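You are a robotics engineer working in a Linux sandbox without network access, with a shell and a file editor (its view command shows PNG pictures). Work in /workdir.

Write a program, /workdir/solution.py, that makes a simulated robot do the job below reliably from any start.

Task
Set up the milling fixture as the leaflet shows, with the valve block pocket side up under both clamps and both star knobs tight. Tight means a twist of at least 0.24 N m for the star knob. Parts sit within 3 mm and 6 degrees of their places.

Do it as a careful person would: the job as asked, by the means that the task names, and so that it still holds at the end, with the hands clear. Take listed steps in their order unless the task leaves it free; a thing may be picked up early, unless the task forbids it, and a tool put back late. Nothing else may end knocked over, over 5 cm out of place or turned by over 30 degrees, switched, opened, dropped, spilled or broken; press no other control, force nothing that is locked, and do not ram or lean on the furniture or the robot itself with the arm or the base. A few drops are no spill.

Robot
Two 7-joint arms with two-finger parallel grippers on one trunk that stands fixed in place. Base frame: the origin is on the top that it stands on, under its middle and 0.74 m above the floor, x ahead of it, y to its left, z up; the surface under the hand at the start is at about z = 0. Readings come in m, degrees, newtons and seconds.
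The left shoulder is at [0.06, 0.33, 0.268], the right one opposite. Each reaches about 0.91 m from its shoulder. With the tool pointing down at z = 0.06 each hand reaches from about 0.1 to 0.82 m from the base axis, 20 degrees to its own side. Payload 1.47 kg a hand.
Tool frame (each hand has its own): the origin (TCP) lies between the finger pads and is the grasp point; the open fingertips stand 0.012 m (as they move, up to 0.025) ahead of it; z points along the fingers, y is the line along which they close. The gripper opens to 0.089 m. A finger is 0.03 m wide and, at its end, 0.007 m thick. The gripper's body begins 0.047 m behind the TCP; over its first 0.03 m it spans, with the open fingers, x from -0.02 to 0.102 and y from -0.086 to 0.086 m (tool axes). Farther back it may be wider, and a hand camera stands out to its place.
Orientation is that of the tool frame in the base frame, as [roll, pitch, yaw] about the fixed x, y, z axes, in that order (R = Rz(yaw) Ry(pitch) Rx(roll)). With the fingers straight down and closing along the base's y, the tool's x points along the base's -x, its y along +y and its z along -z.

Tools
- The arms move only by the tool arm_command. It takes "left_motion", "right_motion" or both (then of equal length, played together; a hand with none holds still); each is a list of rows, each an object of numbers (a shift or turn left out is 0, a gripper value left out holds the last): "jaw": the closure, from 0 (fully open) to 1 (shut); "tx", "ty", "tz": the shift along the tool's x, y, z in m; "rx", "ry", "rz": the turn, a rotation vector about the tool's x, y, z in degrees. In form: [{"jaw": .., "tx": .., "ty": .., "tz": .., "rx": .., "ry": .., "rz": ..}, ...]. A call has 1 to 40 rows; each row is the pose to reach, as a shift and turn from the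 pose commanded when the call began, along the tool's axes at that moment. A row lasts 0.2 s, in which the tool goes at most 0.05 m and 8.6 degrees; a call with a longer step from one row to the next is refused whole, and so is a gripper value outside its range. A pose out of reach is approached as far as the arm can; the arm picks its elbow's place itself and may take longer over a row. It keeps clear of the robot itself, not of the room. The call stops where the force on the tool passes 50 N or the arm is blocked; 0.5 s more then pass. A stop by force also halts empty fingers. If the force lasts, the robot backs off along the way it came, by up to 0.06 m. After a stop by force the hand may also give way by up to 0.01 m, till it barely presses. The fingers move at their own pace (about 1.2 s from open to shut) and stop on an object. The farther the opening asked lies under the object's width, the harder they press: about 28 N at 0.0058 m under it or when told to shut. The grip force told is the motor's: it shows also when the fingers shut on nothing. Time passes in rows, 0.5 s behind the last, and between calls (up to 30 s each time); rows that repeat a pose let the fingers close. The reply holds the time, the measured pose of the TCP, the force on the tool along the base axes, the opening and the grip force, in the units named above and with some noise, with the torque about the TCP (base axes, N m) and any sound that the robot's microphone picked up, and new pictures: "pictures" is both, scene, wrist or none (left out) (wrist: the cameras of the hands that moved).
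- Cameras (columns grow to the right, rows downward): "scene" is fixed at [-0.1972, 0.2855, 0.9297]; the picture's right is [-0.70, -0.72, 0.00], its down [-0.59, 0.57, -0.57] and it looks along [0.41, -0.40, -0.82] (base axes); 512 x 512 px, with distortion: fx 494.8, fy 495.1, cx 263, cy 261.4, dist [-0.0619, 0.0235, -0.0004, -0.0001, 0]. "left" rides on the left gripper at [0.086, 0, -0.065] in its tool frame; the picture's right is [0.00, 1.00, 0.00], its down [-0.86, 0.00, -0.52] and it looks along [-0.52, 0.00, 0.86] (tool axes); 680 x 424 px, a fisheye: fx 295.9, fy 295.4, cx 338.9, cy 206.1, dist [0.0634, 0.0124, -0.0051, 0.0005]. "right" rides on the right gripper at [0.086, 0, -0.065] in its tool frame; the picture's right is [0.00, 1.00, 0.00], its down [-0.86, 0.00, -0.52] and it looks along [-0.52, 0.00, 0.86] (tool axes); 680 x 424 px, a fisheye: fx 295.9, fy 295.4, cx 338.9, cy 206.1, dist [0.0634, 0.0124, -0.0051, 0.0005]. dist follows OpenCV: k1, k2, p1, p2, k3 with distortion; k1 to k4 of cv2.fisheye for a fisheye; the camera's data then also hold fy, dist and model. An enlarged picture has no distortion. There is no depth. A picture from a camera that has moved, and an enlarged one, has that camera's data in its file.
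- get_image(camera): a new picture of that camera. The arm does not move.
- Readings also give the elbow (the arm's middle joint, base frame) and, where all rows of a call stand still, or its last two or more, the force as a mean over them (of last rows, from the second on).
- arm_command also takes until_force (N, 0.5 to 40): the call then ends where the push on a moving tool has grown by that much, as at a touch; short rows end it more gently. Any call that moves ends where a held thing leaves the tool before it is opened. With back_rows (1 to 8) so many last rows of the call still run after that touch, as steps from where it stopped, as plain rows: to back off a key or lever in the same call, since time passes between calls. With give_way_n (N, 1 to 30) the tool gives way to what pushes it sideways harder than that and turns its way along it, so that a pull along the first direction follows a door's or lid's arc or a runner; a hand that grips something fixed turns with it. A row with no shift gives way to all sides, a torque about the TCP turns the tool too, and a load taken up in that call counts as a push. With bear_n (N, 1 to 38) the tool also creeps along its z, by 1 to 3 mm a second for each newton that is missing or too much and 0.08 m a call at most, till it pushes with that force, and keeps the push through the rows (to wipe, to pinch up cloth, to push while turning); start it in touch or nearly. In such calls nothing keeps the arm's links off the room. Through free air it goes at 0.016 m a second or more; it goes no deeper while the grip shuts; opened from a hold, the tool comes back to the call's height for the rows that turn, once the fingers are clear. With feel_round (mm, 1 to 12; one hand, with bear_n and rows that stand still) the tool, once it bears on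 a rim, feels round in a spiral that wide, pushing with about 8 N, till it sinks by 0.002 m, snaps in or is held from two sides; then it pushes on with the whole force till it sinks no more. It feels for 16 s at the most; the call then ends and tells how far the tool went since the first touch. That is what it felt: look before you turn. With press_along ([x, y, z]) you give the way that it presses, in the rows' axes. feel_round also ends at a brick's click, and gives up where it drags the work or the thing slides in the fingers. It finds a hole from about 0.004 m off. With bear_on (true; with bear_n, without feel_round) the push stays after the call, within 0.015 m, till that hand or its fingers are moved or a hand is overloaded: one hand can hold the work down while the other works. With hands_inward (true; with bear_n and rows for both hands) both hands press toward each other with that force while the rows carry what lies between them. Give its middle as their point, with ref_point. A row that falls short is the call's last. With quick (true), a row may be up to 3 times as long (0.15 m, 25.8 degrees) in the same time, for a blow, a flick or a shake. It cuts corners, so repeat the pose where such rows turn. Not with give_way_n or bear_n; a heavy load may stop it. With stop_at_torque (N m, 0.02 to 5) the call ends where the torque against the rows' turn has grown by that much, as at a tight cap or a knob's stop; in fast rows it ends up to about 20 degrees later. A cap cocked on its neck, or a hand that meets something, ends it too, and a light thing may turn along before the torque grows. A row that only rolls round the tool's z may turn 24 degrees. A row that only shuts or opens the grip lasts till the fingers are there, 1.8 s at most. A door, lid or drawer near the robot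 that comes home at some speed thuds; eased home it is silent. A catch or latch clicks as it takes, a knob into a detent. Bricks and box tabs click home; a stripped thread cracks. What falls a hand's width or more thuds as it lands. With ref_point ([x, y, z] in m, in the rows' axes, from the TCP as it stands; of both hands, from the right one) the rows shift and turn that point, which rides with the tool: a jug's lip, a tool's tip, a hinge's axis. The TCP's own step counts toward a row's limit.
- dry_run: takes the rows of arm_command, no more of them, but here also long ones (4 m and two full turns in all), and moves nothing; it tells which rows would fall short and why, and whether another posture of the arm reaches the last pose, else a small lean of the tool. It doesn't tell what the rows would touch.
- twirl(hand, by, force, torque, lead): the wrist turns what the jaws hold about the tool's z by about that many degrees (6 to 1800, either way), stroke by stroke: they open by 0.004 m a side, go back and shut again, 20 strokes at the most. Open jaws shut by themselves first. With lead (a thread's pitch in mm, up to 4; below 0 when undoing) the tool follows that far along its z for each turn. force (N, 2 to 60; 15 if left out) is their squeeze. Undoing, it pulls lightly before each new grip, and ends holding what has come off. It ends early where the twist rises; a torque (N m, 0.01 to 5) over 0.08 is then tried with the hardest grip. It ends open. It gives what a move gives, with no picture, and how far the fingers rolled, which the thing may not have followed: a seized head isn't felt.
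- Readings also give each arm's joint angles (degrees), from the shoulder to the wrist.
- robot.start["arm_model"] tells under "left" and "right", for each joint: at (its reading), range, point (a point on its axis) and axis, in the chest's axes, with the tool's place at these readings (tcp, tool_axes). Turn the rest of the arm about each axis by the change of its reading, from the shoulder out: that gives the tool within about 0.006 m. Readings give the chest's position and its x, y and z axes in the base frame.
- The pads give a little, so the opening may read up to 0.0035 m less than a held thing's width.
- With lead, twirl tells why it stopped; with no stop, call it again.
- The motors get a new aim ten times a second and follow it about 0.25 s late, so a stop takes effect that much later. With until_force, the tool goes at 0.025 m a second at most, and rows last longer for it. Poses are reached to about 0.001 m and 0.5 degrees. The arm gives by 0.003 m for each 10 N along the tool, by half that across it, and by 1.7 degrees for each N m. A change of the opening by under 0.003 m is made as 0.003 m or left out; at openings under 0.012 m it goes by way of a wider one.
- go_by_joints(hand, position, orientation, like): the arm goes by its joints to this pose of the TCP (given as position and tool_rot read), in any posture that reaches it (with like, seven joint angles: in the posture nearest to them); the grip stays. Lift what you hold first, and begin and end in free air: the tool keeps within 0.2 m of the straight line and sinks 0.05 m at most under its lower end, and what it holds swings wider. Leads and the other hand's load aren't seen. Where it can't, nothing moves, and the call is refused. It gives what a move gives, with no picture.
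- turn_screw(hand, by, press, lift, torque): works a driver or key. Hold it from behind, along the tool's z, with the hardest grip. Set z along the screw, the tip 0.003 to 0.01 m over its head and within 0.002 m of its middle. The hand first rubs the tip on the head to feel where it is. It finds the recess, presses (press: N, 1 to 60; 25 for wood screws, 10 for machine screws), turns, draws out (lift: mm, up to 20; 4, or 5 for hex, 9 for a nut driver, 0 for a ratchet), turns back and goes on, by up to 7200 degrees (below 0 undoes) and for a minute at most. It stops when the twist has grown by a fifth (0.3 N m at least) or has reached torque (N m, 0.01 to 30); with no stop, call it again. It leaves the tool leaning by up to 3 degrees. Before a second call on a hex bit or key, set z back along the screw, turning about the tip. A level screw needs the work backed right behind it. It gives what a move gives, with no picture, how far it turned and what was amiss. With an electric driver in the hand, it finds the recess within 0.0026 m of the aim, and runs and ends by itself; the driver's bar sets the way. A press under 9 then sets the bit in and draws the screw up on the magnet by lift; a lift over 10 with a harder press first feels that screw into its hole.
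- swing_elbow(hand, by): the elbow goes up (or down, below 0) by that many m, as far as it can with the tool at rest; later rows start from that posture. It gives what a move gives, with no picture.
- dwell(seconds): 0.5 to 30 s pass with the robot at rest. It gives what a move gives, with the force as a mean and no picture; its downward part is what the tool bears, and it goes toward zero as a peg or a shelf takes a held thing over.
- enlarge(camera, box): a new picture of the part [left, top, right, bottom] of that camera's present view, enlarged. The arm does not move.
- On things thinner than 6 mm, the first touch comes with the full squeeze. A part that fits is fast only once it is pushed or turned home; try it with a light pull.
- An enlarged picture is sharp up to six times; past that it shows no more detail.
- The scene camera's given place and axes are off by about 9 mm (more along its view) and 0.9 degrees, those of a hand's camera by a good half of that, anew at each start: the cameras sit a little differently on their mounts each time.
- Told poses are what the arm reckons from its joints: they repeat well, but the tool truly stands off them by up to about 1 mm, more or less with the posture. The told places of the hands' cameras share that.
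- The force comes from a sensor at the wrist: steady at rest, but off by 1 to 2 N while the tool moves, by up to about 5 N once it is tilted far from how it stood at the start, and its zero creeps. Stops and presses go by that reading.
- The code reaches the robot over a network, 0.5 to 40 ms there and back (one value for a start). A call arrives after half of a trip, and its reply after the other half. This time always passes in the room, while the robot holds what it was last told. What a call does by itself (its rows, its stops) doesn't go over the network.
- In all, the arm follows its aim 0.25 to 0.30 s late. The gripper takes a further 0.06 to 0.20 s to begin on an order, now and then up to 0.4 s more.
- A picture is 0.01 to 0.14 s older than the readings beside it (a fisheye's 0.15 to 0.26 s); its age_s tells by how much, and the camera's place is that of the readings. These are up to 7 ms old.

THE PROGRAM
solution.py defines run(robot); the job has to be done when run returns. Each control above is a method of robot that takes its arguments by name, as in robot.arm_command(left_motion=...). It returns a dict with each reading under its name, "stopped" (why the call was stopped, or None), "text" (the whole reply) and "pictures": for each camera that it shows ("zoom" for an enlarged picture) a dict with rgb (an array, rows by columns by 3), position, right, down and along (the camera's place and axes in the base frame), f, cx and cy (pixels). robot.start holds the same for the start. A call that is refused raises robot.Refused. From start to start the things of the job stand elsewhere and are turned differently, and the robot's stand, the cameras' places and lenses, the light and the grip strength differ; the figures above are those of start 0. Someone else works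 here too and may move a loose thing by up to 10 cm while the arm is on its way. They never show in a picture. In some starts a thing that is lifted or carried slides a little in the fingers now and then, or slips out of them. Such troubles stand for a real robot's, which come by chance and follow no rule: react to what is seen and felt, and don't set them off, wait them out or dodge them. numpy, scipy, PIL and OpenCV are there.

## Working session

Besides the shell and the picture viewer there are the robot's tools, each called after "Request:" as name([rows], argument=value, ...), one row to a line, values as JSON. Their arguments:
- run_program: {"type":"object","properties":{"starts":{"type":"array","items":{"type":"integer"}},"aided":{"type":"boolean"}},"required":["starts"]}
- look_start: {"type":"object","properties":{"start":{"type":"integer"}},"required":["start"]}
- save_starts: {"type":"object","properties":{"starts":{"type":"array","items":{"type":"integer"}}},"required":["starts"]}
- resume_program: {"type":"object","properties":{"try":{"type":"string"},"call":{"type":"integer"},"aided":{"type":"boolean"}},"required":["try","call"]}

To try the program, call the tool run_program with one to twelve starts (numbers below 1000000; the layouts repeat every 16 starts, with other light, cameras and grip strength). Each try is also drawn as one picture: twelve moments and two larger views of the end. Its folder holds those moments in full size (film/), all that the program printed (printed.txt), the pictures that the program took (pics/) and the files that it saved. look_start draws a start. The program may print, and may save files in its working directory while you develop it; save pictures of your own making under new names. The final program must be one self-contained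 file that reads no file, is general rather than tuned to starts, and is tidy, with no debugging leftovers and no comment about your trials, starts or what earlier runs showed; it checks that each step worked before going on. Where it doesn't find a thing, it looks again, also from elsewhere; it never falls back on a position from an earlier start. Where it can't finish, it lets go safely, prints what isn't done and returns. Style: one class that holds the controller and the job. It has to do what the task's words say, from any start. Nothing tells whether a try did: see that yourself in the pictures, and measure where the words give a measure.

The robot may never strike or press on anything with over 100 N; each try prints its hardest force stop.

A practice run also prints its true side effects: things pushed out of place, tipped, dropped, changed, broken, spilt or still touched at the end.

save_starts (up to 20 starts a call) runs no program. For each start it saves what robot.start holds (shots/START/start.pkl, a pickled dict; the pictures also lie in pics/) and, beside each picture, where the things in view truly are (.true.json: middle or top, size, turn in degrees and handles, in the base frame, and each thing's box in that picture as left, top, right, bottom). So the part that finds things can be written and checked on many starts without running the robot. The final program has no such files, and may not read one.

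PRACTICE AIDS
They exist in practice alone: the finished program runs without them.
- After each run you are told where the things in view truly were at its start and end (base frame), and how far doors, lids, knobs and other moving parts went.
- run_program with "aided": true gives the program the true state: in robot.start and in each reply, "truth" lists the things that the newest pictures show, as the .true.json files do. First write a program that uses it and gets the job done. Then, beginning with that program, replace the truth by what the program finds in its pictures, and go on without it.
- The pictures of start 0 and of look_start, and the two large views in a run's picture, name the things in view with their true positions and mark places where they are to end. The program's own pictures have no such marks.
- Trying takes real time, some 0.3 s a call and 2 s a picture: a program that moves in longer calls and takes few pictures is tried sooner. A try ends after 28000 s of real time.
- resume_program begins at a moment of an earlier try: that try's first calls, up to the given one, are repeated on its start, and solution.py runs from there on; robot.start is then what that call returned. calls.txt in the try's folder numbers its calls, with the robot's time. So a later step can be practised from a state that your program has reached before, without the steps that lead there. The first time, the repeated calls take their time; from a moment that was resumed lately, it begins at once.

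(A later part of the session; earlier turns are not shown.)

```bash
cd /workdir && ls && ls src dev && wc -l src/*.py && cat build.sh && cat src/00_head.py src/10_init.py
```

```text
L
__pycache__
build.sh
dev
ed.py
pics
runs
shots
solution.py
src
start0
tmp
dev:
dbg.py
drop.py
e1.py
e10.py
e11.py
e2.py
e3.py
e4.py
e5.py
e6.py
e7.py
e8.py
e9.py
geo.py
job.py
lib.py
main.py
mont.py
post.py
seed.py
t1.py
t10.py
t11.py
t12.py
t13.py
t14.py
t15.py
t16.py
t17.py
t18.py
t19.py
t2.py
t20.py
t21.py
t22.py
t23.py
t24.py
t25.py
t26.py
t3.py
t4.py
t5.py
t6.py
t7.py
t8.py
t9.py
truth.py
viz.py

src:
00_head.py
10_init.py
20_motion.py
30_camera.py
35_edges.py
40_furniture.py
42_parts.py
45_survey.py
50_plan.py
60_handle.py
70_job.py
99_run.py
   341 src/00_head.py
    62 src/10_init.py
   276 src/20_motion.py
    72 src/30_camera.py
   204 src/35_edges.py
   118 src/40_furniture.py
   173 src/42_parts.py
   168 src/45_survey.py
   274 src/50_plan.py
   309 src/60_handle.py
   134 src/70_job.py
     4 src/99_run.py
  2135 total
#!/bin/bash
# build.sh final -> clean solution.py ; build.sh devfile -> with logging
cd /workdir
cat src/[0-8]*.py dev/dbg.py > dev/job.py
if [ "$1" = final ]; then cat src/[0-9]*.py | grep -v '#dbg' > solution.py; else cat dev/job.py "${@:-dev/main.py}" > solution.py; fi
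python3 -m py_compile solution.py
"""Sets up the milling fixture as its leaflet shows.

The hand cameras are calibrated on the hole pattern of the base plate, and every thing is found by
fitting the edges of its model to the pictures.  Each part is then picked, measured in the hand, lowered
onto its seat under force control and checked.  A part that lies the wrong way up, or where no grasp
suits its seat, is first put down again on a free spot.  Lengths are in m, angles in degrees.
"""
from types import SimpleNamespace as Record

import cv2
import numpy as np
from scipy.optimize import least_squares
from scipy.spatial.transform import Rotation

MM = 0.001
HANDS = ("left", "right")
UP = np.array([0.0, 0.0, 1.0])


# ---------------------------------------------------------------------------------------------- poses

def pose(position=(0, 0, 0), yaw=0.0, tilt=0.0):
    """A 4 x 4 pose: tilted about its y, turned about the vertical, then shifted."""
    a, b = np.radians(yaw), np.radians(tilt)
    ca, sa, cb, sb = np.cos(a), np.sin(a), np.cos(b), np.sin(b)
    return np.array([[ca * cb, -sa, ca * sb, position[0]], [sa * cb, ca, sa * sb, position[1]],
                     [-sb, 0.0, cb, position[2]], [0.0, 0.0, 0.0, 1.0]])


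def twist(values):
    """The pose made of a shift (first three values) and a rotation vector in radians."""
    result = np.eye(4)
    result[:3, :3] = Rotation.from_rotvec(values[3:]).as_matrix()
    result[:3, 3] = values[:3]
    return result


def untwist(frame):
    return np.r_[frame[:3, 3], Rotation.from_matrix(frame[:3, :3]).as_rotvec()]


def inverse(frame):
    result = np.eye(4)
    result[:3, :3] = frame[:3, :3].T
    result[:3, 3] = -frame[:3, :3].T @ frame[:3, 3]
    return result


def apply(frame, points):
    return np.asarray(points) @ frame[:3, :3].T + frame[:3, 3]


def shifted(frame, shift):
    result = frame.copy()
    result[:3, 3] += shift
    return result


def backed(tool, way):
    """A tool pose drawn back along its fingers."""
    return shifted(tool, -way * tool[:3, 2])


def tool_pose(position, yaw, lean=0.0):
    """Fingers down with the camera on the side `yaw`; a positive lean raises the camera's side."""
    return pose(position, yaw) @ np.diag([1.0, -1.0, -1.0, 1.0]) @ pose(tilt=lean)


def yaw_and_lean(tool):
    yaw = np.degrees(np.arctan2(tool[0, 1], -tool[1, 1]))
    return yaw, np.degrees(np.arctan2(tool[2, 0], -tool[2, 2]))


def heading(vector):
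    return np.degrees(np.arctan2(vector[1], vector[0]))


def wrap(angle):
    return (angle + 180.0) % 360.0 - 180.0


def norm(vectors):
    return np.linalg.norm(vectors, axis=-1)


def unit(vectors):
    return vectors / (norm(vectors)[..., None] + 1e-12)


# --------------------------------------------------------------------------------------------- shapes
# Shapes are written in mm.  A loft is a stack of rings; a solid is a rounded box, for clearance and sight.

def ring(radius, height, at=(0, 0), lobes=0.0):
    angle = np.linspace(0, 2 * np.pi, 48, endpoint=False)
    radius = radius - lobes * np.cos(6 * angle)
    return np.c_[at[0] + radius * np.sin(angle), at[1] - radius * np.cos(angle), np.full(48, height)]


def lathe(*profile, at=(0, 0)):
    return np.array([ring(radius, height, at) for radius, height in profile])


def bore(x, y, radius, top):
    """The mouth of a hole, out to the edge of its chamfer."""
    return lathe((radius + 1, top), (radius, top), (radius - 1, top - 1), at=(x, y))


def through_bore(x, y, radius, top):
    return [bore(x, y, radius, top), (bore(x, y, radius, top) * (1, 1, -1) + (0, 0, top))[::-1]]


def prism(outline, bottom, top, chamfer):
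    outline = np.array(outline, float)
    inset = outline * (1 - chamfer / np.abs(outline).max(0))
    layers = ((inset / 9, bottom), (inset, bottom), (outline, bottom + chamfer), (outline, top - chamfer),
              (inset, top), (inset / 9, top))
    return np.array([np.c_[xy, np.full(len(xy), height)] for xy, height in layers])


def rounded(half_x, half_y, radius):
    return [(sx * (half_x - radius) + radius * np.cos(a), sy * (half_y - radius) + radius * np.sin(a))
            for k, (sx, sy) in enumerate(((1, 1), (-1, 1), (-1, -1), (1, -1)))
            for a in (k + np.linspace(0, 1, 5)) * np.pi / 2]


def cylinder(radius, bottom, top, at=(0, 0)):
    return at[0], at[1], 0, 0, radius, bottom, top


def box(half_x, half_y, bottom, top, at=(0, 0), radius=0):
    return at[0], at[1], half_x - radius, half_y - radius, radius, bottom, top


def box_points(ranges, spacing=1e3):
    """Points on the faces of a box given in mm; only its corners unless a spacing is given."""
    axes = [np.linspace(a, b, int(np.ceil(abs(b - a) / spacing)) + 1) for a, b in ranges]
    grid = np.stack(np.meshgrid(*axes, indexing="ij"), -1)
    outer = np.ones(grid.shape[:3], bool)
    outer[1:-1, 1:-1, 1:-1] = False
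    return grid[outer] * MM



LINK_BALL = 0.07 * unit(box_points(((-1, 1),) * 3, 1))


def shape(lofts, solids, spacing=1.5):
    """Samples every edge of the lofts, with its direction and the normals of the two faces at it."""
    edges = []
    for rings in lofts:
        ahead = np.roll(rings, -1, 1)
        faces = unit(np.cross(ahead[:-1] - rings[1:], ahead[1:] - rings[:-1]))
        for group in ((rings[1:-1], ahead[1:-1], faces[:-1], faces[1:]),
                      (rings[:-1], rings[1:], np.roll(faces, 1, 1), faces)):
            edges.append(np.stack(group, 2).reshape(-1, 4, 3))
    edges = np.concatenate(edges or [np.zeros((0, 4, 3))])
    edges = edges[(edges[:, 2] * edges[:, 3]).sum(1) < 0.9999]
    length = norm(edges[:, 1] - edges[:, 0])
    count = np.ceil(length / spacing).astype(int)
    index = np.repeat(np.arange(len(edges)), count)
    share = (np.arange(len(index)) - (np.cumsum(count) - count)[index] + 0.5) / count[index]
    start, end, one, other = edges[index].transpose(1, 0, 2)
    solids = np.array(solids, float) * MM
    corners = [np.concatenate([ring(r, z, (x + sx * hx, y + sy * hy))[::4] for z in (z0, z1)
                               for sx, sy in ((1, 1), (-1, 1), (-1, -1), (1, -1))])
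               for x, y, hx, hy, r, z0, z1 in solids]
    corners = [np.unique(points.round(5), axis=0) for points in corners]
    hull = np.concatenate(corners)
    skin = box_points(np.c_[hull.min(0), hull.max(0)] / MM, 7)
    skin = np.r_[hull, skin[distance(solids, skin) < MM]]
    return Record(points=(start + share[:, None] * (end - start)) * MM, tangents=unit(end - start),
                  one=one, other=other, sharp=(one * other).sum(1) < 0.85, length=(length / count)[index],
                  solids=solids, corners=corners, hull=hull, skin=skin, middle=(hull.min(0) + hull.max(0)) / 2,
                  reach=norm(hull.max(0) - hull.min(0)) / 2)


def distance(solids, points):
    """Signed distance from points (in the solids' frame) to the nearest of the solids."""
    result = np.inf
    for x, y, half_x, half_y, radius, bottom, top in solids:
        a, b = np.abs(points[..., 0] - x) - half_x, np.abs(points[..., 1] - y) - half_y
        flat = np.hypot(np.maximum(a, 0), np.maximum(b, 0)) + np.minimum(np.maximum(a, b), 0) - radius
        tall = np.maximum(bottom - points[..., 2], points[..., 2] - top)
        result = np.minimum(result, np.hypot(np.maximum(flat, 0), np.maximum(tall, 0))
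                            + np.minimum(np.maximum(flat, tall), 0))
    return result


def pin_shape(radius):
    return shape([lathe((0.1, 0), (radius - 1.2, 0), (radius, 1.2), (radius, 44.8), (radius - 1.2, 46), (0.1, 46))],
                 [cylinder(radius, 0, 46)])


PLATE_TOP = 30
PLATE_HOLES = ((0, -56, 6), (54, 18, 6), (54, -18, 6), (-54, 0, 6), (-26, 12, 5.2), (24, 12, 7.3),
               (116, 0, 6), (-116, 0, 6))
PLATE_SCREWS = ((122, 58), (122, -58), (-122, 58), (-122, -58))
PLATE_MARKS = np.array([(x, y, PLATE_TOP, r) for x, y, r in PLATE_HOLES] + [(x, y, PLATE_TOP + 1, 6.3) for x, y in PLATE_SCREWS]) * MM
STUDS = ((84, 0), (-84, 0))
STUD_TOP = 92.5
HOLDER_TOP = 20
PEG_TOP = 29
HOLDER_FLOOR = 6
HOLDER_PEGS = ((-78, 58), (-26, 58))
HOLDER_HOLES = tuple((x, y) for y in (0, -58) for x in (-78, -26, 26, 78))
SPIGOT = ((0.1, 0), (4, 0), (5, 1), (5, 13))
SPHERE = tuple((9 * np.sin(a), 46 - 9 * np.cos(a)) for a in np.linspace(0.46, 3.13, 13))

SHAPES = {
    "plate": shape([prism(rounded(140, 75, 8), 8, PLATE_TOP, 1)]
                   + [np.r_[bore(x, y, r, PLATE_TOP), [ring(r - 1, PLATE_TOP - 2, (x, y))]] for x, y, r in PLATE_HOLES]
                   + [lathe((4, PLATE_TOP), (4, STUD_TOP - 1), (3, STUD_TOP), (0.1, STUD_TOP), at=at) for at in STUDS],
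                   [box(140, 75, 0, PLATE_TOP, radius=8)] + [cylinder(4, PLATE_TOP, STUD_TOP, at) for at in STUDS]
                   + [cylinder(6.5, PLATE_TOP, PLATE_TOP + 4, at) for at in PLATE_SCREWS], 4),
    "holder": shape([prism(rounded(103, 83, 6), 0, HOLDER_TOP, 1)]
                    + [bore(x, y, 5.9, HOLDER_TOP) for x, y in HOLDER_HOLES],
                    [box(103, 83, 0, HOLDER_TOP, radius=6)] + [cylinder(7.5, 0, PEG_TOP, at) for at in HOLDER_PEGS], 4),
    "leaflet": shape([prism([(0, -210), (297, -210), (297, 210), (0, 210)], -1, 0, 0.01)],
                     [box(152, 212, -50, 0, at=(146, 0)), box(8, 212, -10, 7), box(85, 212, -120, 0, at=(145, 0)),
                      box(35, 212, -170, 0, at=(115, 0))], 6),
    "button": shape([lathe(*SPIGOT, (7.5, 13), (8, 13.5), (8, 24), (7, 25), (0.1, 25))],
                    [cylinder(5, 0, 13), cylinder(8, 13, 25)]),
    "thick pin": pin_shape(6),
    "thin pin": pin_shape(4),
    "post": shape([lathe(*SPIGOT, (9.5, 13), (10, 13.5), (10, 48.3), (9.3, 49), (4, 49), (4, 54.5), (2.5, 56),
                         (0.1, 56))], [cylinder(5, 0, 13), cylinder(10, 13, 49), cylinder(4, 49, 56)]),
    "ball": shape([lathe(*SPIGOT, (8.5, 13), (9, 13.5), (9, 25), (7, 27), (4, 27), *SPHERE)],
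                  [cylinder(5, 0, 13), cylinder(9, 13, 26), cylinder(4, 26, 40), cylinder(6, 39, 55),
                   cylinder(9, 43, 49)]),
    "washer": shape([lathe((4.3, 3), (4.3, 1), (5.3, 0), (11.2, 0), (12, 0.8), (12, 5.2), (11.2, 6), (5.3, 6),
                           (4.3, 5), (4.3, 3))], [cylinder(12, 0, 6)]),
    "knob": shape([np.array([ring(0.1, 0), ring(4.5, 0), ring(8.3, 0), ring(8.8, 0.5), ring(8.8, 14.6),
                             *(ring(r, z, lobes=1.87) for r, z in ((15.2, 14.6), (17.8, 17.2), (17.8, 25.2), (16, 28.1))),
                             ring(0.1, 28.1)])],
                  [cylinder(9, 0, 14), cylinder(17.5, 14, 28)]),
    "clamp": shape([prism([(38, -7), (38, 7), (24, 14), (-38, 14), (-38, -14), (24, -14)], 0, 12, 0.6),
                    *through_bore(-26, 0, 5.3, 12), *through_bore(6, 0, 5.3, 12)],
                   [box(32, 14, 0, 12, at=(-6, 0)), box(38, 7, 0, 12)], 2),
    "block": shape([prism(rounded(65, 28, 3), 0, 24, 0.8), bore(0, -9, 14, 24), *through_bore(24, 12, 7.3, 24),
                    *through_bore(-26, 12, 5.3, 24)], [box(65, 28, 0, 24, radius=3)], 3),
    "column": shape([], [cylinder(64, 0, 12), cylinder(56, 0, 215), cylinder(66, 205, 335)]),
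    "mast": shape([], [cylinder(51, 0, 65), cylinder(44, 65, 120), box(85, 30, 100, 145, at=(-32, 0)),
                       box(45, 22, 145, 700, at=(-45, 0))]),
    # Guards are the spaces round the robot's body that it keeps its own hands out of.
    "column guard": shape([], [cylinder(65, 0, 13), cylinder(58, 0, 40), cylinder(67, 30, 110, at=(18, 0)),
                               cylinder(69, 100, 215, at=(1, 0)), cylinder(82, 190, 335)]),
    "mast guard": shape([], [cylinder(66, 0, 120), box(100, 45, 85, 160, at=(-32, 0), radius=15),
                             box(60, 37, 145, 700, at=(-45, 0), radius=15)]),
    **{f"{hand} arm guard": shape([], [box(82, 111, 190, 500, at=(0, 38 * side), radius=56),
                                       box(330, 100, 400, 720, at=(250, 0), radius=60)])
       for hand, side in zip(HANDS, (-1, 1))},
}

# The tilts at which each part rests on a level top, the angle after which it repeats about its own axis,
# and the parts that are the same upside down.
RESTS = {"button": (0, 90, 180), "thick pin": (0, 90), "thin pin": (0, 90), "post": (0, 90, 180), "ball": (0, 90),
         "washer": (0,), "knob": (0, 61, 90, 180), "clamp": (0,), "block": (0, 180)}
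PERIODS = {"knob": 60, "clamp": 360, "block": 360}
REVERSIBLE = ("thick pin", "thin pin", "washer", "clamp")


# The job: the parts in the leaflet's order.  A seat has its pose on the plate (mm, yaw), and the depth
# over which the part slides into it.
SEATS = (("button", (54, 18, 17), 0, 13), ("button", (54, -18, 17), 0, 13), ("button", (-54, 0, 17), 0, 13),
         ("thick pin", (24, 12, 16), 0, 14), ("thin pin", (-26, 12, 16), 0, 14), ("block", (0, 0, 42), 0, 20),
         ("post", (116, 0, 17), 0, 13), ("post", (-116, 0, 17), 0, 13),
         ("clamp", (90, 0, 66), 180, STUD_TOP - 66), ("clamp", (-90, 0, 66), 0, STUD_TOP - 66),
         ("washer", (84, 0, 78), 0, STUD_TOP - 78), ("washer", (-84, 0, 78), 0, STUD_TOP - 78),
         ("knob", (84, 0, 84), 0, STUD_TOP - 84), ("knob", (-84, 0, 84), 0, STUD_TOP - 84), ("ball", (0, -56, 17), 0, 13))


def grip(width, xs, zs, frame=np.eye(4), cost=0.0):
    """A way to take a part: the fingers close along the y of a frame in it, on the given lines and heights (mm)."""
    return Record(width=width * MM, frame=frame, cost=cost, touch=np.array([(x, 0, z) for x in xs for z in zs]) * MM)


def end_grips(length):
    return [grip(length, (-2, 0, 2), range(-2, 3), pose((0, 0, length * MM / 2), tilt=tilt) @ pose(tilt=-90) @ pose(yaw=90), 2.5)
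            for tilt in (0, 180)]


def face_grips(thickness, xs, zs):
    return [grip(thickness, xs, zs, pose((0, 0, thickness * MM / 2)) @ twist([0, 0, 0, roll, 0, 0]), 0.5)
            for roll in (np.pi / 2, -np.pi / 2)]


GRIPS = {
    "button": [grip(16, [0], range(14, 25)), grip(10, [0], range(1, 13), cost=0.8)] + end_grips(25),
    "thick pin": [grip(12, [0], range(2, 45))] + end_grips(46),
    "thin pin": [grip(8, [0], range(2, 45))] + end_grips(46),
    "post": [grip(20, [0], range(14, 49))] + end_grips(56),
    "ball": [grip(18, [0], [*range(14, 26), 45, 46, 47])] + end_grips(55),
    "washer": [grip(24, [0], range(1, 6))],
    "knob": [grip(34.7, (-9, 9), range(17, 26)), grip(39.3, [0], range(17, 26), pose(yaw=30), 1.5)],
    "clamp": [grip(28, range(-37, 24, 4), range(1, 12), pose(yaw=0)), grip(28, range(-23, 38, 4), range(1, 12), pose(yaw=180))]
             + [grip(76, (-6, 0, 6), range(1, 12), pose(yaw=yaw), 2.0) for yaw in (90, -90)]
             + face_grips(12, range(-24, 25, 4), range(-13, 14, 2)),
    "block": [grip(56, range(-60, 61, 5), range(1, 24, 2), pose(yaw=yaw)) for yaw in (0, 180)]
             + face_grips(24, range(-60, 61, 5), range(-26, 27, 4)),
}


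def resting(kind, place, yaw, tilt, spin=0):
    """The pose of a part that is spun about its own axis and tilted, and rests with its middle over a place."""
    frame = pose(yaw=yaw, tilt=tilt) @ pose(yaw=spin + 30 * (kind == "knob" and tilt % 180 > 0))
    model = SHAPES[kind]
    return shifted(frame, np.asarray(place) - np.r_[apply(frame, model.middle)[:2], apply(frame, model.hull)[:, 2].min()])


def middle(thing):
    return apply(thing.pose, thing.shape.middle)


def overlap(one, other):
    """How deep two things reach into each other."""
    return -min(distance(b.shape.solids, apply(inverse(b.pose) @ a.pose, np.r_[a.shape.skin, a.shape.points[::7], [a.shape.middle]])).min()
                for a, b in ((one, other), (other, one)))


# The gripper: fingertip travel, and the boxes (x, y and z ranges in the tool frame, mm) that make up the hand.
FULL_GAP = 0.089
PAD_HALF_WIDTH = 0.015
PAD_LENGTH = 0.040
HAND_BOXES = (((-26, 32), (-50, 50), (-80, -46)), ((-38, 38), (-50, 50), (-170, -80)),
              ((-60, -30), (-18, 18), (-122, -78)), ((70, 108), (-18, 18), (-100, -64)),
              ((30, 75), (-10, 10), (-128, -84)), ((-46, 46), (-46, 46), (-300, -170)))


def fingertip(gap):
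    """How far the fingertips stand ahead of the TCP at an opening."""
    return np.sqrt(0.055 ** 2 - (gap / 2 - 0.009) ** 2) - 0.0297


def finger_boxes(gap):
    tip, inner = fingertip(gap) / MM, gap / 2 / MM
    boxes = (((-15, 15), (inner, inner + 7), (tip - 9, tip)), ((-15, 15), (inner, inner + 12.5), (tip - 40, tip - 9)),
             ((-15, 15), (inner, inner + 17), (tip - 55, tip - 40)),
             ((-9, 9), (inner + 10, inner + 34), (tip - 75, tip - 50)),
             ((-9, 9), (inner + 20, min(inner + 51, 86)), (tip - 90, tip - 60)))
    return [(x, (side * y[0], side * y[1]), z) for x, y, z in boxes for side in (1, -1)]

# Joint angles that are comfortable, and those beyond which no pose is planned.
EASY_JOINTS = np.array([[-100.0, -55, -1, 50, -70, 35, -125], [100, 60, 1, 155, 70, 130, 125]])
SAFE_JOINTS = np.array([[-160.0, -105, -2, 30, -125, 8, -168], [160, 100, 2, 177, 125, 170, 168]])
BENCH_HALF_WIDTH = 0.67
WALL_BEHIND_PLATE = 0.42
FINGER_HEIGHTS = np.array([0.3, 1.2, 4, 8, 14, 22, 32]) * MM
TRAVEL_ROOM = 0.025
CARRY_HEIGHT = 0.072
SWING_HEIGHT = 0.17
SEAT_TOLERANCE = 2.3 * MM
KNOB_TORQUE = 0.4
KNOB_PITCH = 1.25
HOVER = 0.018
PULL_OUT = 0.028
PARK_AZIMUTH = 120
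RAY_STEPS = np.array([2, 4, 6.5, 9, 12, 16, 20, 25, 30, 36, 43, 51, 60, 70]) * MM
EDGE_TRUST = 0.2
LENS_FIELD = np.radians(61)
LEAFLET_SLOPE = 62
# Views of the plate for calibration: where along it to aim, from how far, and at what slant.
CALIBRATION_VIEWS = ((0, 0.40, 0), (0.08, 0.30, 25), (-0.08, 0.30, 25), (-0.07, 0.26, 5), (0.07, 0.26, 5),
                     (0, 0.36, 25), (0, 0.32, 10), (0, 0.44, 15))

Unfinished = RuntimeError
Slipped = InterruptedError


class FixtureJob:
    """The controller of the two arms, and the job that they do."""

    def __init__(self, robot):
        self.robot = robot
        self.state = start = robot.start
        self.arms = start["arm_model"]
        self.chest = pose(start["chest position"])
        self.chest[:3, :3] = np.array(start["chest axes"]).T
        self.bases = {hand: apply(self.chest, self.arms[hand]["point"][0]) * (1, 1, 0) for hand in HANDS}
        self.lenses = {hand: start["pictures"][hand] for hand in HANDS}
        self.mounts = {hand: inverse(self.tool(hand)) @ self.told_camera(self.lenses[hand]) for hand in HANDS}
        self.mount_errors = {hand: np.eye(4) for hand in HANDS}
        self.calibrated = set()
        self.hand_clouds = {}
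        self.parked = set()
        self.held = None
        self.wary = False
        self.wall = 0.70
        self.body = [self.thing("mast", np.eye(4))] + [self.thing("column", pose(base)) for base in self.bases.values()]
        self.guards = [self.thing(thing.kind + " guard", thing.pose) for thing in self.body]
        self.parked_arms = {hand: self.thing(f"{hand} arm guard", pose(base, PARK_AZIMUTH * np.sign(base[1])))
                            for hand, base in self.bases.items()}
        self.plate = self.holder = self.leaflet = None
        self.plates = {}
        self.bench_colours = {}
        self.parts = []
        self.doubts = []
        self.failures = []
        self.phantoms = []

    @staticmethod
    def thing(kind, frame):
        return Record(kind=kind, shape=SHAPES[kind], pose=frame, seated=False, stowed=False, leaning=False, merit=0.0)
```

```bash
cd /workdir && cat src/42_parts.py
```

```text
    # ---------------------------------------------------------------------------------- loose parts

    def bench_mask(self, view):
        """Where a picture shows the bench, the plate or the holder."""
        if "bench" not in view.cache:
            mask = self.blank(view)
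            for thing in self.body + [self.leaflet]:
                self.paint(view, mask, thing.pose, thing.shape.corners)
            x, y, _ = self.on_level(view, np.dstack(np.indices(mask.shape)[::-1]), 0.02).transpose(2, 0, 1)
            mask[(x < 0) | (x > self.wall - 0.03) | (np.abs(y - self.plate.pose[1, 3]) > BENCH_HALF_WIDTH)] = 1
            view.cache["bench"] = (cv2.dilate(mask, np.ones((11, 11), np.uint8)) == 0) & (self.unobstructed(view) > 0)
        return view.cache["bench"]

    def silhouette(self, view, thing, margin=0.0, clouds=None):
        """The pixels that a thing covers, grown or shrunk by a margin in m."""
        mask = self.paint(view, self.blank(view), thing.pose, thing.shape.corners if clouds is None else clouds)
        margin *= self.scale(view, middle(thing))
        if margin < 0:
            return cv2.distanceTransform(mask, cv2.DIST_L2, 3) > -margin
        return cv2.distanceTransform(1 - mask, cv2.DIST_L2, 3) <= margin

    def foreground(self, view):
        """The pixels whose colour marks a part: red, yellow, or greyer than the bench or the holder."""
        if "foreground" in view.cache:
            return view.cache["foreground"]
        colours = cv2.GaussianBlur(self.colours(view), (0, 0), 2)
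        seen = self.bench_mask(view)
        bare = seen & ~self.silhouette(view, self.plate, 3 * MM) & ~self.silhouette(view, self.holder, 3 * MM)
        if bare.mean() > 0.1:
            self.bench_colours[view.hand] = np.median(colours[bare], 0)
        usual = self.bench_colours.get(view.hand, np.median(colours, (0, 1)))
        plain = (bare & (norm((colours - usual)[..., 1:]) < 0.15))[..., None]
        local = cv2.resize(np.dstack([(colours - usual) * plain, plain]).astype(np.float32), (64, 64), interpolation=cv2.INTER_AREA)
        local = cv2.resize(cv2.GaussianBlur(local, (0, 0), 5), plain.shape[1::-1])
        light, warm, green = (colours - usual - local[..., :3] / (local[..., 3:] + 0.01)).transpose(2, 0, 1)
        grey = bare & (warm < -0.065)
        top = seen & self.silhouette(view, self.holder, -3 * MM, self.holder.shape.corners[:1])
        if top.any():
            grey |= top & (warm > np.median(warm[top]) + 0.3) & (light > np.median(light[top]) - 0.1)
        marks = [apply(pose(mark[:3]), ring(mark[3] + 3 * MM, 0)) for mark in PLATE_MARKS]
        top = seen & self.silhouette(view, self.plate, -4 * MM, [self.plate.shape.corners[0] * (1, 1, 0) + UP * PLATE_TOP * MM])
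        top &= ~self.silhouette(view, self.plate, 2.5 * MM, self.plate.shape.corners[1:] + marks)
        grey |= top & (cv2.dilate(self.edge_map(view, 0).strength, np.ones((5, 5), np.uint8)) > 3)
        red, yellow = seen & (warm > 0.25) & (green < -0.35), seen & (green > 0.17)
        view.cache["foreground"] = Record(red=red, yellow=yellow, grey=grey & ~red & ~yellow, light=light)
        return view.cache["foreground"]

    def placings(self, view, part, pixel):
        """Groups of poses in which a part seen at a pixel may rest: on the bench, the plate or the holder."""
        heights = [0.0]
        for thing, top in ((self.plate, PLATE_TOP * MM), (self.holder, HOLDER_TOP * MM)):
            place = apply(inverse(thing.pose), self.on_level(view, pixel, top + 0.01))
            outside = np.max(np.abs(place[:2]) - thing.shape.hull[:, :2].max(0))
            heights = heights * int(outside > -0.03) + [top] * int(outside < 0.01)
        for tilt in RESTS[part.kind]:
            period = 180 if "pin" in part.kind and tilt else 360 if tilt % 180 else PERIODS.get(part.kind, 1)
            for height in heights:
                level = apply(resting(part.kind, (0, 0, height), 0, tilt), part.shape.hull)[:, 2].max()
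                place = np.r_[self.on_level(view, pixel, level)[:2], height]
                yield [resting(part.kind, place, yaw, tilt) for yaw in range(0, period, 12)]

    def pinpoint(self, views, thing, frame, others, span=5 * MM):
        """A part's pose on its support, from a rough one."""
        pivot = pose(apply(frame, thing.shape.middle))
        turns = np.arange(-9, 10, 3) if thing.kind in PERIODS or abs(frame[2, 2]) < 0.9 else (0,)
        frames = [pivot @ pose(yaw=turn) @ inverse(pivot) @ frame for turn in turns]
        step = max(span / 12, 1.3 / self.scale(views[0], pivot[:3, 3]))
        found = self.sweep(views[0], thing, frames, np.eye(3)[:2], span, others, step)
        spread = (2, 2, 1, 1.5, 1.5, 3) if thing.leaning else (2, 2, 0.2, 0, 0, 3 * (len(turns) > 1))
        return self.refine(views, thing, found[0][1], spread, others, 1.5 * MM) if found else frame

    def stands(self, part, others):
        """Whether a part has something under its middle, and reaches into nothing."""
        lowest = apply(part.pose, part.shape.hull)[:, 2].min()
        return abs(lowest - self.support(middle(part))) < 3 * MM and max(overlap(part, other) for other in others) < 3.5 * MM

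    def identify(self, view, blob, others, second=None):
        """The part that best accounts for a blob, if need be with a second view of it; None if none does."""
        guesses, spot = [], blob.pixel[::-1]
        for kind in blob.kinds:
            part = self.thing(kind, None)
            for frames in self.placings(view, part, blob.pixel):
                found = self.sweep(view, part, frames, np.eye(3)[:2], max(0.014, 0.8 * part.shape.reach), others)
                guesses += [(score, self.thing(kind, frame)) for score, frame in found[:2 if len(frames) > 9 else 1]]
            for x, y in {"washer": HOLDER_PEGS, "thin pin": HOLDER_HOLES}.get(kind, ()):
                height = PEG_TOP if kind == "washer" else HOLDER_FLOOR
                guesses.append((1.0, self.thing(kind, self.holder.pose @ pose(np.array([x, y, height]) * MM))))
        guesses = [guess for guess in guesses if guess[0] > 0.2 and self.silhouette(view, guess[1], 5 * MM)[spot]]
        guesses = [guess for guess in guesses if not any(kind == guess[1].kind and norm(place - middle(guess[1])) < 0.008
                                                         for kind, place in self.phantoms)]
        parts = []
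        for score, part in sorted(guesses, key=lambda guess: -guess[0])[:12]:
            part.stowed = score == 1.0
            part.pose = self.pinpoint([view], part, part.pose, others)
            if (part.stowed or self.stands(part, others)) and self.weigh(part, view, blob, others, second):
                parts.append(part)
        return max(parts, key=lambda part: part.merit, default=None)

    def weigh(self, part, view, blob, others, second):
        """Gives a guessed part its merit; false if too little of it is in view."""
        part.match = self.match(view, part, part.pose, others)
        if part.match.share < 0.35:
            return False
        cover = self.silhouette(view, part, 1.5 * MM)[blob.mask].mean()
        part.merit = part.match.score + 0.4 * cover + 0.04 * np.log(part.match.length + 1) + 0.05 * part.stowed - 0.08 * part.leaning
        if second:
            backing = self.match(second, part, self.pinpoint([second], part, part.pose, others, 3 * MM), others)
            part.merit += 0.7 * min(1, 2 * backing.share) * (backing.score - 0.5)
        log('      guess', part.kind, part.pose[2, :3].round(2), middle(part), part.match, cover, part.merit)  #dbg
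        return True

    def leanings(self, view, kind, pixel):
        """Poses of every slant for a part seen at a pixel: low down, and on the fixture if that is near."""
        near = distance(self.plate.shape.solids, apply(inverse(self.plate.pose), self.on_level(view, pixel, 0.04))) < 0.03
        period = PERIODS.get(kind, 1)
        for tilt in range(0, 91 if kind in REVERSIBLE else 181, 18):
            for spin in np.linspace(0, period, int(period * np.sin(np.radians(tilt)) / 91 + 1) * (4 if period == 360 and tilt % 180 else 1), endpoint=False):
                for yaw in range(0, 360 if tilt % 180 else period, 12):
                    for level in (0.005, 0.045)[:1 + near]:
                        frame = resting(kind, (0, 0, level), yaw, tilt, spin)
                        centre = apply(frame, SHAPES[kind].middle)
                        yield shifted(frame, self.on_level(view, pixel, centre[2]) - centre)

    def identify_leaning(self, view, blob, others, second, kind):
        """A part of a given kind, lying or leaning in any way, that accounts for a blob in two views; or None."""
        part, guesses, parts = self.thing(kind, None), [], []
        span = max(0.02, 0.9 * part.shape.reach)
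        found = self.sweep(view, part, list(self.leanings(view, kind, blob.pixel)), np.eye(3)[:2], span, (), span / 11)
        for score, frame in found[:60]:
            ray = unit(apply(frame, part.shape.middle) - self.camera(view)[:3, 3])
            aside = 0.1 * unit(np.cross(ray, frame[:3, 3] - self.camera(second)[:3, 3]))
            guesses += [(score + backing, frame) for backing, frame in self.sweep(second, part, [frame], (ray, aside), 0.03, (), span / 14)]
        for _, frame in sorted(guesses, key=lambda guess: -guess[0])[:12]:
            for reach in (0.12 * span, 2 * MM):
                frame = self.refine([view, second], part, frame, (5, 5, 8, 10, 10, 6), others, reach)
            guess = self.thing(kind, frame)
            guess.leaning = True
            depth = max(-apply(frame, part.shape.hull)[:, 2].min(), *(overlap(guess, other) for other in others))
            if abs(depth) < 5 * MM and self.weigh(guess, view, blob, others, second):
                parts.append(guess)
        return max(parts, key=lambda part: part.merit, default=None)

    def blobs(self, view):
        """The marked patches of a view that no known part accounts for, one by one, with the kinds they may be."""
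        marked = self.foreground(view)
        rest = marked.red | marked.yellow | marked.grey
        inner = cv2.distanceTransform(np.pad(self.unobstructed(view), 1).astype(np.uint8), cv2.DIST_L2, 3)[1:-1, 1:-1]
        scale = self.scale(view, self.on_level(view, np.array(rest.shape[::-1]) / 2, 0.02)) * MM
        explained = []
        for _ in range(16):
            for part in self.parts:
                if not any(part is other for other in explained) and not (self.held and part is self.held.part):
                    rest &= ~self.silhouette(view, part, 4 * MM)
                    explained.append(part)
            _, peak, _, pixel = cv2.minMaxLoc(cv2.GaussianBlur(rest.astype(np.float32), (0, 0), 3 * scale) * rest)
            if peak < 0.25:
                return
            colour = next(mask for mask in (marked.red, marked.yellow, marked.grey) if mask[pixel[::-1]])
            labels = cv2.connectedComponents((rest & colour).astype(np.uint8))[1]
            mask = labels == labels[pixel[::-1]]
            depth = cv2.distanceTransform(mask.astype(np.uint8), cv2.DIST_L2, 3)
            core = np.argwhere(depth > 0.8 * depth.max())[:, ::-1]
            pixel = tuple(map(int, core[norm(core - core.mean(0)).argmin()]))
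            area, dark = mask.sum() / scale ** 2, np.median(marked.light[mask]) < -0.15
            kinds = (["knob"] if colour is marked.red else ["button"] if colour is marked.yellow else
                     ["thick pin", "thin pin", "post", "ball", "washer"] * int(area < 2500)
                     + ["clamp"] * int(area > 400 and dark) + ["block"] * int(area > 900))
            count = len(self.parts)
            yield Record(view=view, pixel=pixel, mask=mask, kinds=kinds, area=area, whole=inner[mask].min() > 3,
                         place=self.on_level(view, pixel, 0.025))
            if len(self.parts) == count or not self.silhouette(view, self.parts[-1], 4 * MM)[pixel[::-1]]:
                rest &= ~mask
```

```bash
cd /workdir && cat src/45_survey.py src/70_job.py
```

```text
    # --------------------------------------------------------------------------------------- survey

    def look_from(self, viewpoints, points=None):
        """A picture from the first of the viewpoints that a hand gets to, or None."""
        for viewpoint in viewpoints[:4]:
            if self.travel(viewpoint.hand, viewpoint.tool):
                return self.photograph(viewpoint.hand, points)
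        return None

    @staticmethod
    def unlike(viewpoints, yaws):
        """Viewpoints in an order that puts those last which look from about the given sides."""
        return sorted(viewpoints, key=lambda v: v.cost + sum(1.8 * np.exp(-(wrap(yaw_and_lean(v.tool)[0] - yaw) / 65) ** 2)
                                                             for yaw in yaws))

    def overview(self, y, hands=HANDS):
        return self.look_from(self.viewpoints(np.array([0.31, y, 0]), 0.55, 0, hands, lowest=0.36))

    def calibrate_on_plate(self, hand):
        """Looks at the plate from different sides and distances until the hand's camera is calibrated."""
        views, yaws = [], []
        for k, (along, span, slant) in enumerate(CALIBRATION_VIEWS):
            target = apply(self.plate.pose, (along, 0, PLATE_TOP * MM))
            viewpoints = self.unlike(self.viewpoints(target, span, slant, [hand], lowest=0.15), yaws)
            view = self.look_from(viewpoints, apply(self.plate.pose, self.plate.shape.hull))
            if view:
                views.append(view)
                yaws.append(yaw_and_lean(view.tool)[0])
            if k >= 4 and self.calibrate(hand, views):
                return

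    def find_holder(self, views):
        """Finds the holder in the given overviews, or else in new ones."""
        middle_y = self.plate.pose[1, 3]
        for view in [*views, -0.3, 0.3, 0.0, -0.45, 0.45]:
            if isinstance(view, float):
                view = self.overview(np.clip(middle_y + view, -0.6, 0.6))
            frame = view and self.spot_holder(view)
            if frame is not None:
                self.holder = self.thing("holder", pose(frame[:3, 3] * (1, 1, 0), heading(frame[:3, 0])))
                return
        raise Unfinished("the parts holder was not found")

    def survey(self):
        """Finds the plate, the leaflet and the holder, and calibrates both cameras."""
        for hand in HANDS:
            self.move(hand, shifted(self.tool(hand), UP * max(0.0, 0.33 - self.tool(hand)[2, 3])))
        views = []
        for hand in HANDS * 2:
            side = np.sign(self.bases[hand][1])
            for y in (0.1, -0.15, 0.35) if self.plate is None else ():
                views.append(self.overview(side * y, [hand]))
                frame = views[-1] and self.spot_plate(views[-1])
                if frame is not None:
                    self.plate = self.thing("plate", frame)
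                    break
            if self.plate and hand not in self.calibrated:
                behind = self.plate.pose[:3, 3] * (1, 1, 0) + (0.16, 0, 0)
                self.leaflet = self.thing("leaflet", pose(behind, 0, -LEAFLET_SLOPE))
                views.append(self.overview(self.plate.pose[1, 3] + 0.1 * side, [hand]))
                self.calibrate_on_plate(hand)
        if len(self.calibrated) < 2:
            raise Unfinished("the base plate was not found")
        self.wall = self.plate.pose[0, 3] + WALL_BEHIND_PLATE
        views = [Record(**{**vars(view), "cache": {}}) for view in views if view]
        score, frame = self.spot_leaflet(views)
        for y in (0.0, -0.2, 0.2):
            if score < 0.7:
                views += filter(None, [self.overview(self.plate.pose[1, 3] + y)])
                score, frame = self.spot_leaflet(views)
        self.leaflet.pose = frame
        self.find_holder(views[::-1])
        log('survey', self.plates, 'leaflet', score, frame[:3, 3], 'holder', self.holder.pose[:3, 3])  #dbg

    def study(self, view, second=None):
        """Takes note of the parts that a view shows; `second` is an earlier view of the place looked at."""
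        if self.match(view, self.holder, self.holder.pose).share > 0.55:
            frame = self.refine([view], self.holder, self.holder.pose, (3, 3, 0, 0, 0, 1), self.parts, 4 * MM)
            if self.match(view, self.holder, frame, self.parts).score > 0.55:
                self.holder.pose = frame
        marked = self.foreground(view)
        for part in self.loose():
            mask = self.silhouette(view, part, 1.5 * MM)
            if (self.match(view, part, part.pose, self.things()).share > 0.9 and self.bench_mask(view)[mask].all()
                    and (marked.red | marked.yellow | marked.grey)[mask].mean() < 0.01):
                log('  gone', part.kind, middle(part))  #dbg
                self.forget(part)
        for blob in self.blobs(view):
            aimed = second is not None and norm(blob.place - second.place) < 0.04
            part = None
            if blob.whole or aimed:
                part = self.identify(view, blob, [self.plate, self.holder] + self.parts, second.view if aimed else None)
            if part and aimed:
                sure = part.match.score > 0.45 and part.merit > 0.85
            else:
                sure = part and part.match.score > 0.75 and (part.stowed or part.kind in ("knob", "button", "clamp", "block"))
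            log('  blob', blob.place, round(blob.area), blob.whole, aimed, part and (part.kind, round(part.pose[2, 2], 1), middle(part), part.match.score, part.merit), sure)  #dbg
            if sure:
                self.parts.append(part)
                if self.surplus(part.kind) > 0:
                    self.forget(min(self.loose(part.kind), key=lambda other: other.merit))
            else:
                self.doubt(blob, aimed)
        for other in [view] + [doubt.view for doubt in self.doubts]:
            other.cache = {key: other.cache[key] for key in ("open", "bench") if key in other.cache}

    def doubt(self, blob, looked):
        """Keeps a blob that is not understood for a closer look."""
        same = next((doubt for doubt in self.doubts if norm(doubt.place - blob.place) < 0.03), None)
        if same is None:
            blob.looks = []
            self.doubts.append(blob)
        elif blob.whole and (looked or not same.whole):
            vars(same).update(vars(blob))

    def inspect(self, doubt):
        """A close, slanting look at a doubtful blob, from a side not tried yet."""
        target = doubt.place * (1, 1, 0) + UP * 0.015
        viewpoints = self.unlike(self.viewpoints(target, 0.27, 24), doubt.looks)
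        view = self.look_from(viewpoints, target + ring(0.06 + 0.04 * (doubt.area > 900 or not doubt.whole), 0))
        doubt.looks.append(yaw_and_lean(view.tool)[0] if view else 0.0)
        if view:
            self.study(view, Record(**vars(doubt)))

    def loose(self, kind=None):
        return [part for part in self.parts if not part.seated and kind in (None, part.kind)
                and not (self.held and part is self.held.part)]

    def forget(self, part):
        self.parts = [other for other in self.parts if other is not part]

    def surplus(self, kind):
        return sum(part.kind == kind for part in self.parts) - sum(seat[0] == kind for seat in SEATS)

    def missing(self):
        return {kind for kind in RESTS if self.surplus(kind) < 0}

    def search(self, focus, spread, pictures=34):
        """Looks over the bench, first round a focus, until no part is missing."""
        grid = np.array([(x, self.plate.pose[1, 3] + y, 0.02) for x in np.arange(0.02, self.wall - 0.06, 0.02)
                         for y in np.arange(0.03 - BENCH_HALF_WIDTH, BENCH_HALF_WIDTH - 0.02, 0.02)])
        grid = grid[np.min([distance(thing.shape.solids, apply(inverse(thing.pose), grid))
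                            for thing in self.body + [self.leaflet]], 0) > 0.01]
        prior = 0.02 + np.exp(-norm((grid - focus)[:, :2] / spread) ** 2 / 2)
        nearby = (norm(grid[::3, None] - grid) < 0.15) * prior
        unseen, here = np.ones(len(grid)), focus
        self.doubts = []
        for _ in range(pictures):
            if not self.missing():
                return
            pending = [doubt for doubt in self.doubts if len(doubt.looks) < (1 if unseen @ prior > 0.05 * prior.sum() else 3)
                       and all(distance(part.shape.solids, apply(inverse(part.pose), doubt.place)) > 0.012 for part in self.parts)]
            close = [doubt for doubt in pending if doubt.whole or unseen[norm(grid - doubt.place).argmin()] < 0.3
                     or unseen @ prior < 0.15 * prior.sum()]
            if close:
                doubt = min(close, key=lambda doubt: norm(doubt.place - here) + len(doubt.looks))
                log('inspect', doubt.place)  #dbg
                self.inspect(doubt)
                continue
            here = grid[::3][np.argmax(nearby @ unseen * np.exp(-norm(grid[::3] - here)))] * (1, 1, 0)
            log('tile', here, unseen @ prior / prior.sum(), self.missing())  #dbg
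            view = self.look_from(self.viewpoints(here, 0.44, lowest=0.2), here + ring(0.175, 0))
            unseen[norm(grid - here) < 0.12] *= 0.5
            if view:
                self.study(view)
                inner = cv2.erode(np.pad(self.unobstructed(view), 1), np.ones((61, 61), np.uint8))[1:-1, 1:-1]
                unseen *= 1 - 0.97 * self.sample(inner * self.bench_mask(view), self.project(view, grid)[None])[0]

    # -------------------------------------------------------------------------------------- the job

    def plan_way_clear(self, part, seat):
        """A loose neighbour that keeps the hand from a part, with a plan to move it away; or None."""
        near = [other for other in self.loose() if other is not part and norm(middle(other) - middle(part)) < 0.14]
        parts, self.parts = self.parts, [other for other in self.parts if not any(other is one for one in near)]
        helps = near and self.plan(part, self.bench_goal(part, seat, self.rests_ahead(part)[-1]), 12.0)
        self.parts = parts
        if helps:
            cloud = apply(helps.tool, np.concatenate(self.hand_points(helps.opening)))
            for other in sorted(near, key=lambda other: distance(other.shape.solids, apply(inverse(other.pose), cloud)).min()):
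                plan = self.plan(other, self.bench_goal(other, seat, self.rests_ahead(other)[-1], middle(part)), 12.0)
                log('  BLOCKER', other.kind, other.pose, plan and plan.tool)  #dbg
                if plan:
                    return other, plan
        return None

    def next_move(self, seat):
        """The nearest loose part that suits a seat and can be grasped, with its plan; else a move that frees one."""
        place = (self.plate.pose @ seat.pose)[:3, 3]
        wanted = sorted(self.loose(seat.kind), key=lambda part: norm(middle(part) - place))
        if not wanted:
            raise Unfinished(f"no {seat.kind} was found")
        for part in wanted:
            plan = self.plan_next(part, seat)
            log(self.state["clock"], seat.kind, part.pose, plan and (plan.hand, 'direct' if plan.goal.seat else 'RELAY', plan.cost, plan.tool, plan.opening, plan.in_hand))  #dbg
            if plan:
                return part, plan
        for part in wanted:
            move = self.plan_way_clear(part, seat) or (part, self.plan_nudge(part))
            log('  NUDGE?', move[1])  #dbg
            if move[1]:
                return move
        raise Unfinished(f"the {seat.kind} cannot be grasped where it lies")

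    def set_aside(self, seat):
        """Puts the held part on the bench, in any way that it rests; if need be, it falls the last millimetres."""
        part = self.held.part
        for drop in (0, 0.006, 0.015):
            for rest in ((0, 0), (90, 0), (180, 0), (90, 90), (45, 0)):
                goal = self.bench_goal(part, seat, rest)
                goal.frames[:, 2, 3] += drop
                goal.topples = drop > 0 or rest != (0, 0)
                if self.put_down(goal):
                    return
        raise Unfinished(f"the {part.kind} could not be put down")

    def plan_ahead(self, seats):
        """A part that the fixture would hem in before its turn, with a plan to move it away and its seat; or None."""
        parts, built = self.parts, [self.thing(seat.kind, self.plate.pose @ seat.pose) for seat in seats]
        for part in self.loose():
            if overlap(part, self.plate) > -0.1:
                last = max(k for k, seat in enumerate(seats) if seat.kind == part.kind)
                goal = self.bench_goal(part, seats[last], self.rests_ahead(part)[-1])
                self.parts = [part] + built[:last]
                later = self.plan(part, goal, 12.0)
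                self.parts = parts
                if later is None or later.cost > 7:
                    limit = later.cost - 2 if later else 12.0
                    plan = self.plan(part, goal, limit) or self.plan(part, goal, limit, thorough=True)
                    log('  AHEAD', part.kind, part.pose, later and later.cost, plan and (plan.cost, plan.hand, plan.tool))  #dbg
                    if plan:
                        return part, plan, seats[last]
        return None

    def carry_out(self, part, plan, seat):
        """Makes a planned move, and looks for what gets lost in it; true if the seat is then filled."""
        try:
            if plan.goal is None:
                self.nudge(part, plan)
            elif self.pick(part, plan):
                if plan.goal.seat is None:
                    seat.relays += 1
                    self.put_down(plan.goal)
                elif self.insert(plan.goal):
                    return True
                if self.held:
                    self.set_aside(seat)
            focus = middle(part)
        except Slipped as slip:
            focus = slip.args[0]
            log('  SLIPPED', self.state["clock"], focus)  #dbg
        for reach in (0.02, np.inf):
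            if seat.kind in self.missing() and norm((focus - (self.plate.pose @ seat.pose)[:3, 3])[:2]) < reach:
                part = self.check_seat(seat)
                if part and part.seated:
                    return True
            self.find_missing(focus, (0.09, 0.09))
        return False

    def fill(self, seat):
        """Brings a part of the right kind into a seat."""
        if not any(self.carry_out(*self.next_move(seat), seat) for _ in range(14)):
            raise Unfinished(f"the {seat.kind} would not go into its seat")

    def find_missing(self, focus, spread):
        """Searches till no part is missing; if that fails, the places taken for phantoms count again."""
        if self.missing():
            self.search(focus, np.array(spread))
        if self.missing():
            self.phantoms = []

    def withdraw(self):
        """Sets down what a hand still holds, and takes both hands clear of the work."""
        if self.held:
            hand = self.held.hand
            try:
                self.feel_to(hand, shifted(self.tool(hand), -UP * self.tool(hand)[2, 3]), 3, 5 * MM)
                self.release(min(FULL_GAP, self.held.gap + 0.012), self.tool(hand) @ self.held.in_hand)
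            except Slipped:
                print("A part has slipped from the hand.")
        for hand in HANDS:
            self.park(hand)

    def run(self):
        seats = [Record(kind=kind, pose=pose(np.array(place) * MM, yaw), depth=depth * MM, relays=0)
                 for kind, place, yaw, depth in SEATS]
        try:
            self.survey()
            for _ in range(2):
                self.find_missing(self.plate.pose[:3, 3], (0.2, 0.3))
            for part in self.parts: log('found', part.kind, part.pose, part.merit)  #dbg
            for _ in range(5):
                move = self.plan_ahead(seats)
                if move is None:
                    break
                self.carry_out(*move)
            while seats:
                self.fill(seats[0])
                seats.pop(0)
            print("The fixture is set up and both knobs are tight.")
        except (Unfinished, self.robot.Refused) as reason:
            print(f"Not done: {reason}. Still to be fitted: {', '.join(seat.kind for seat in seats)}.")
        self.withdraw()
```

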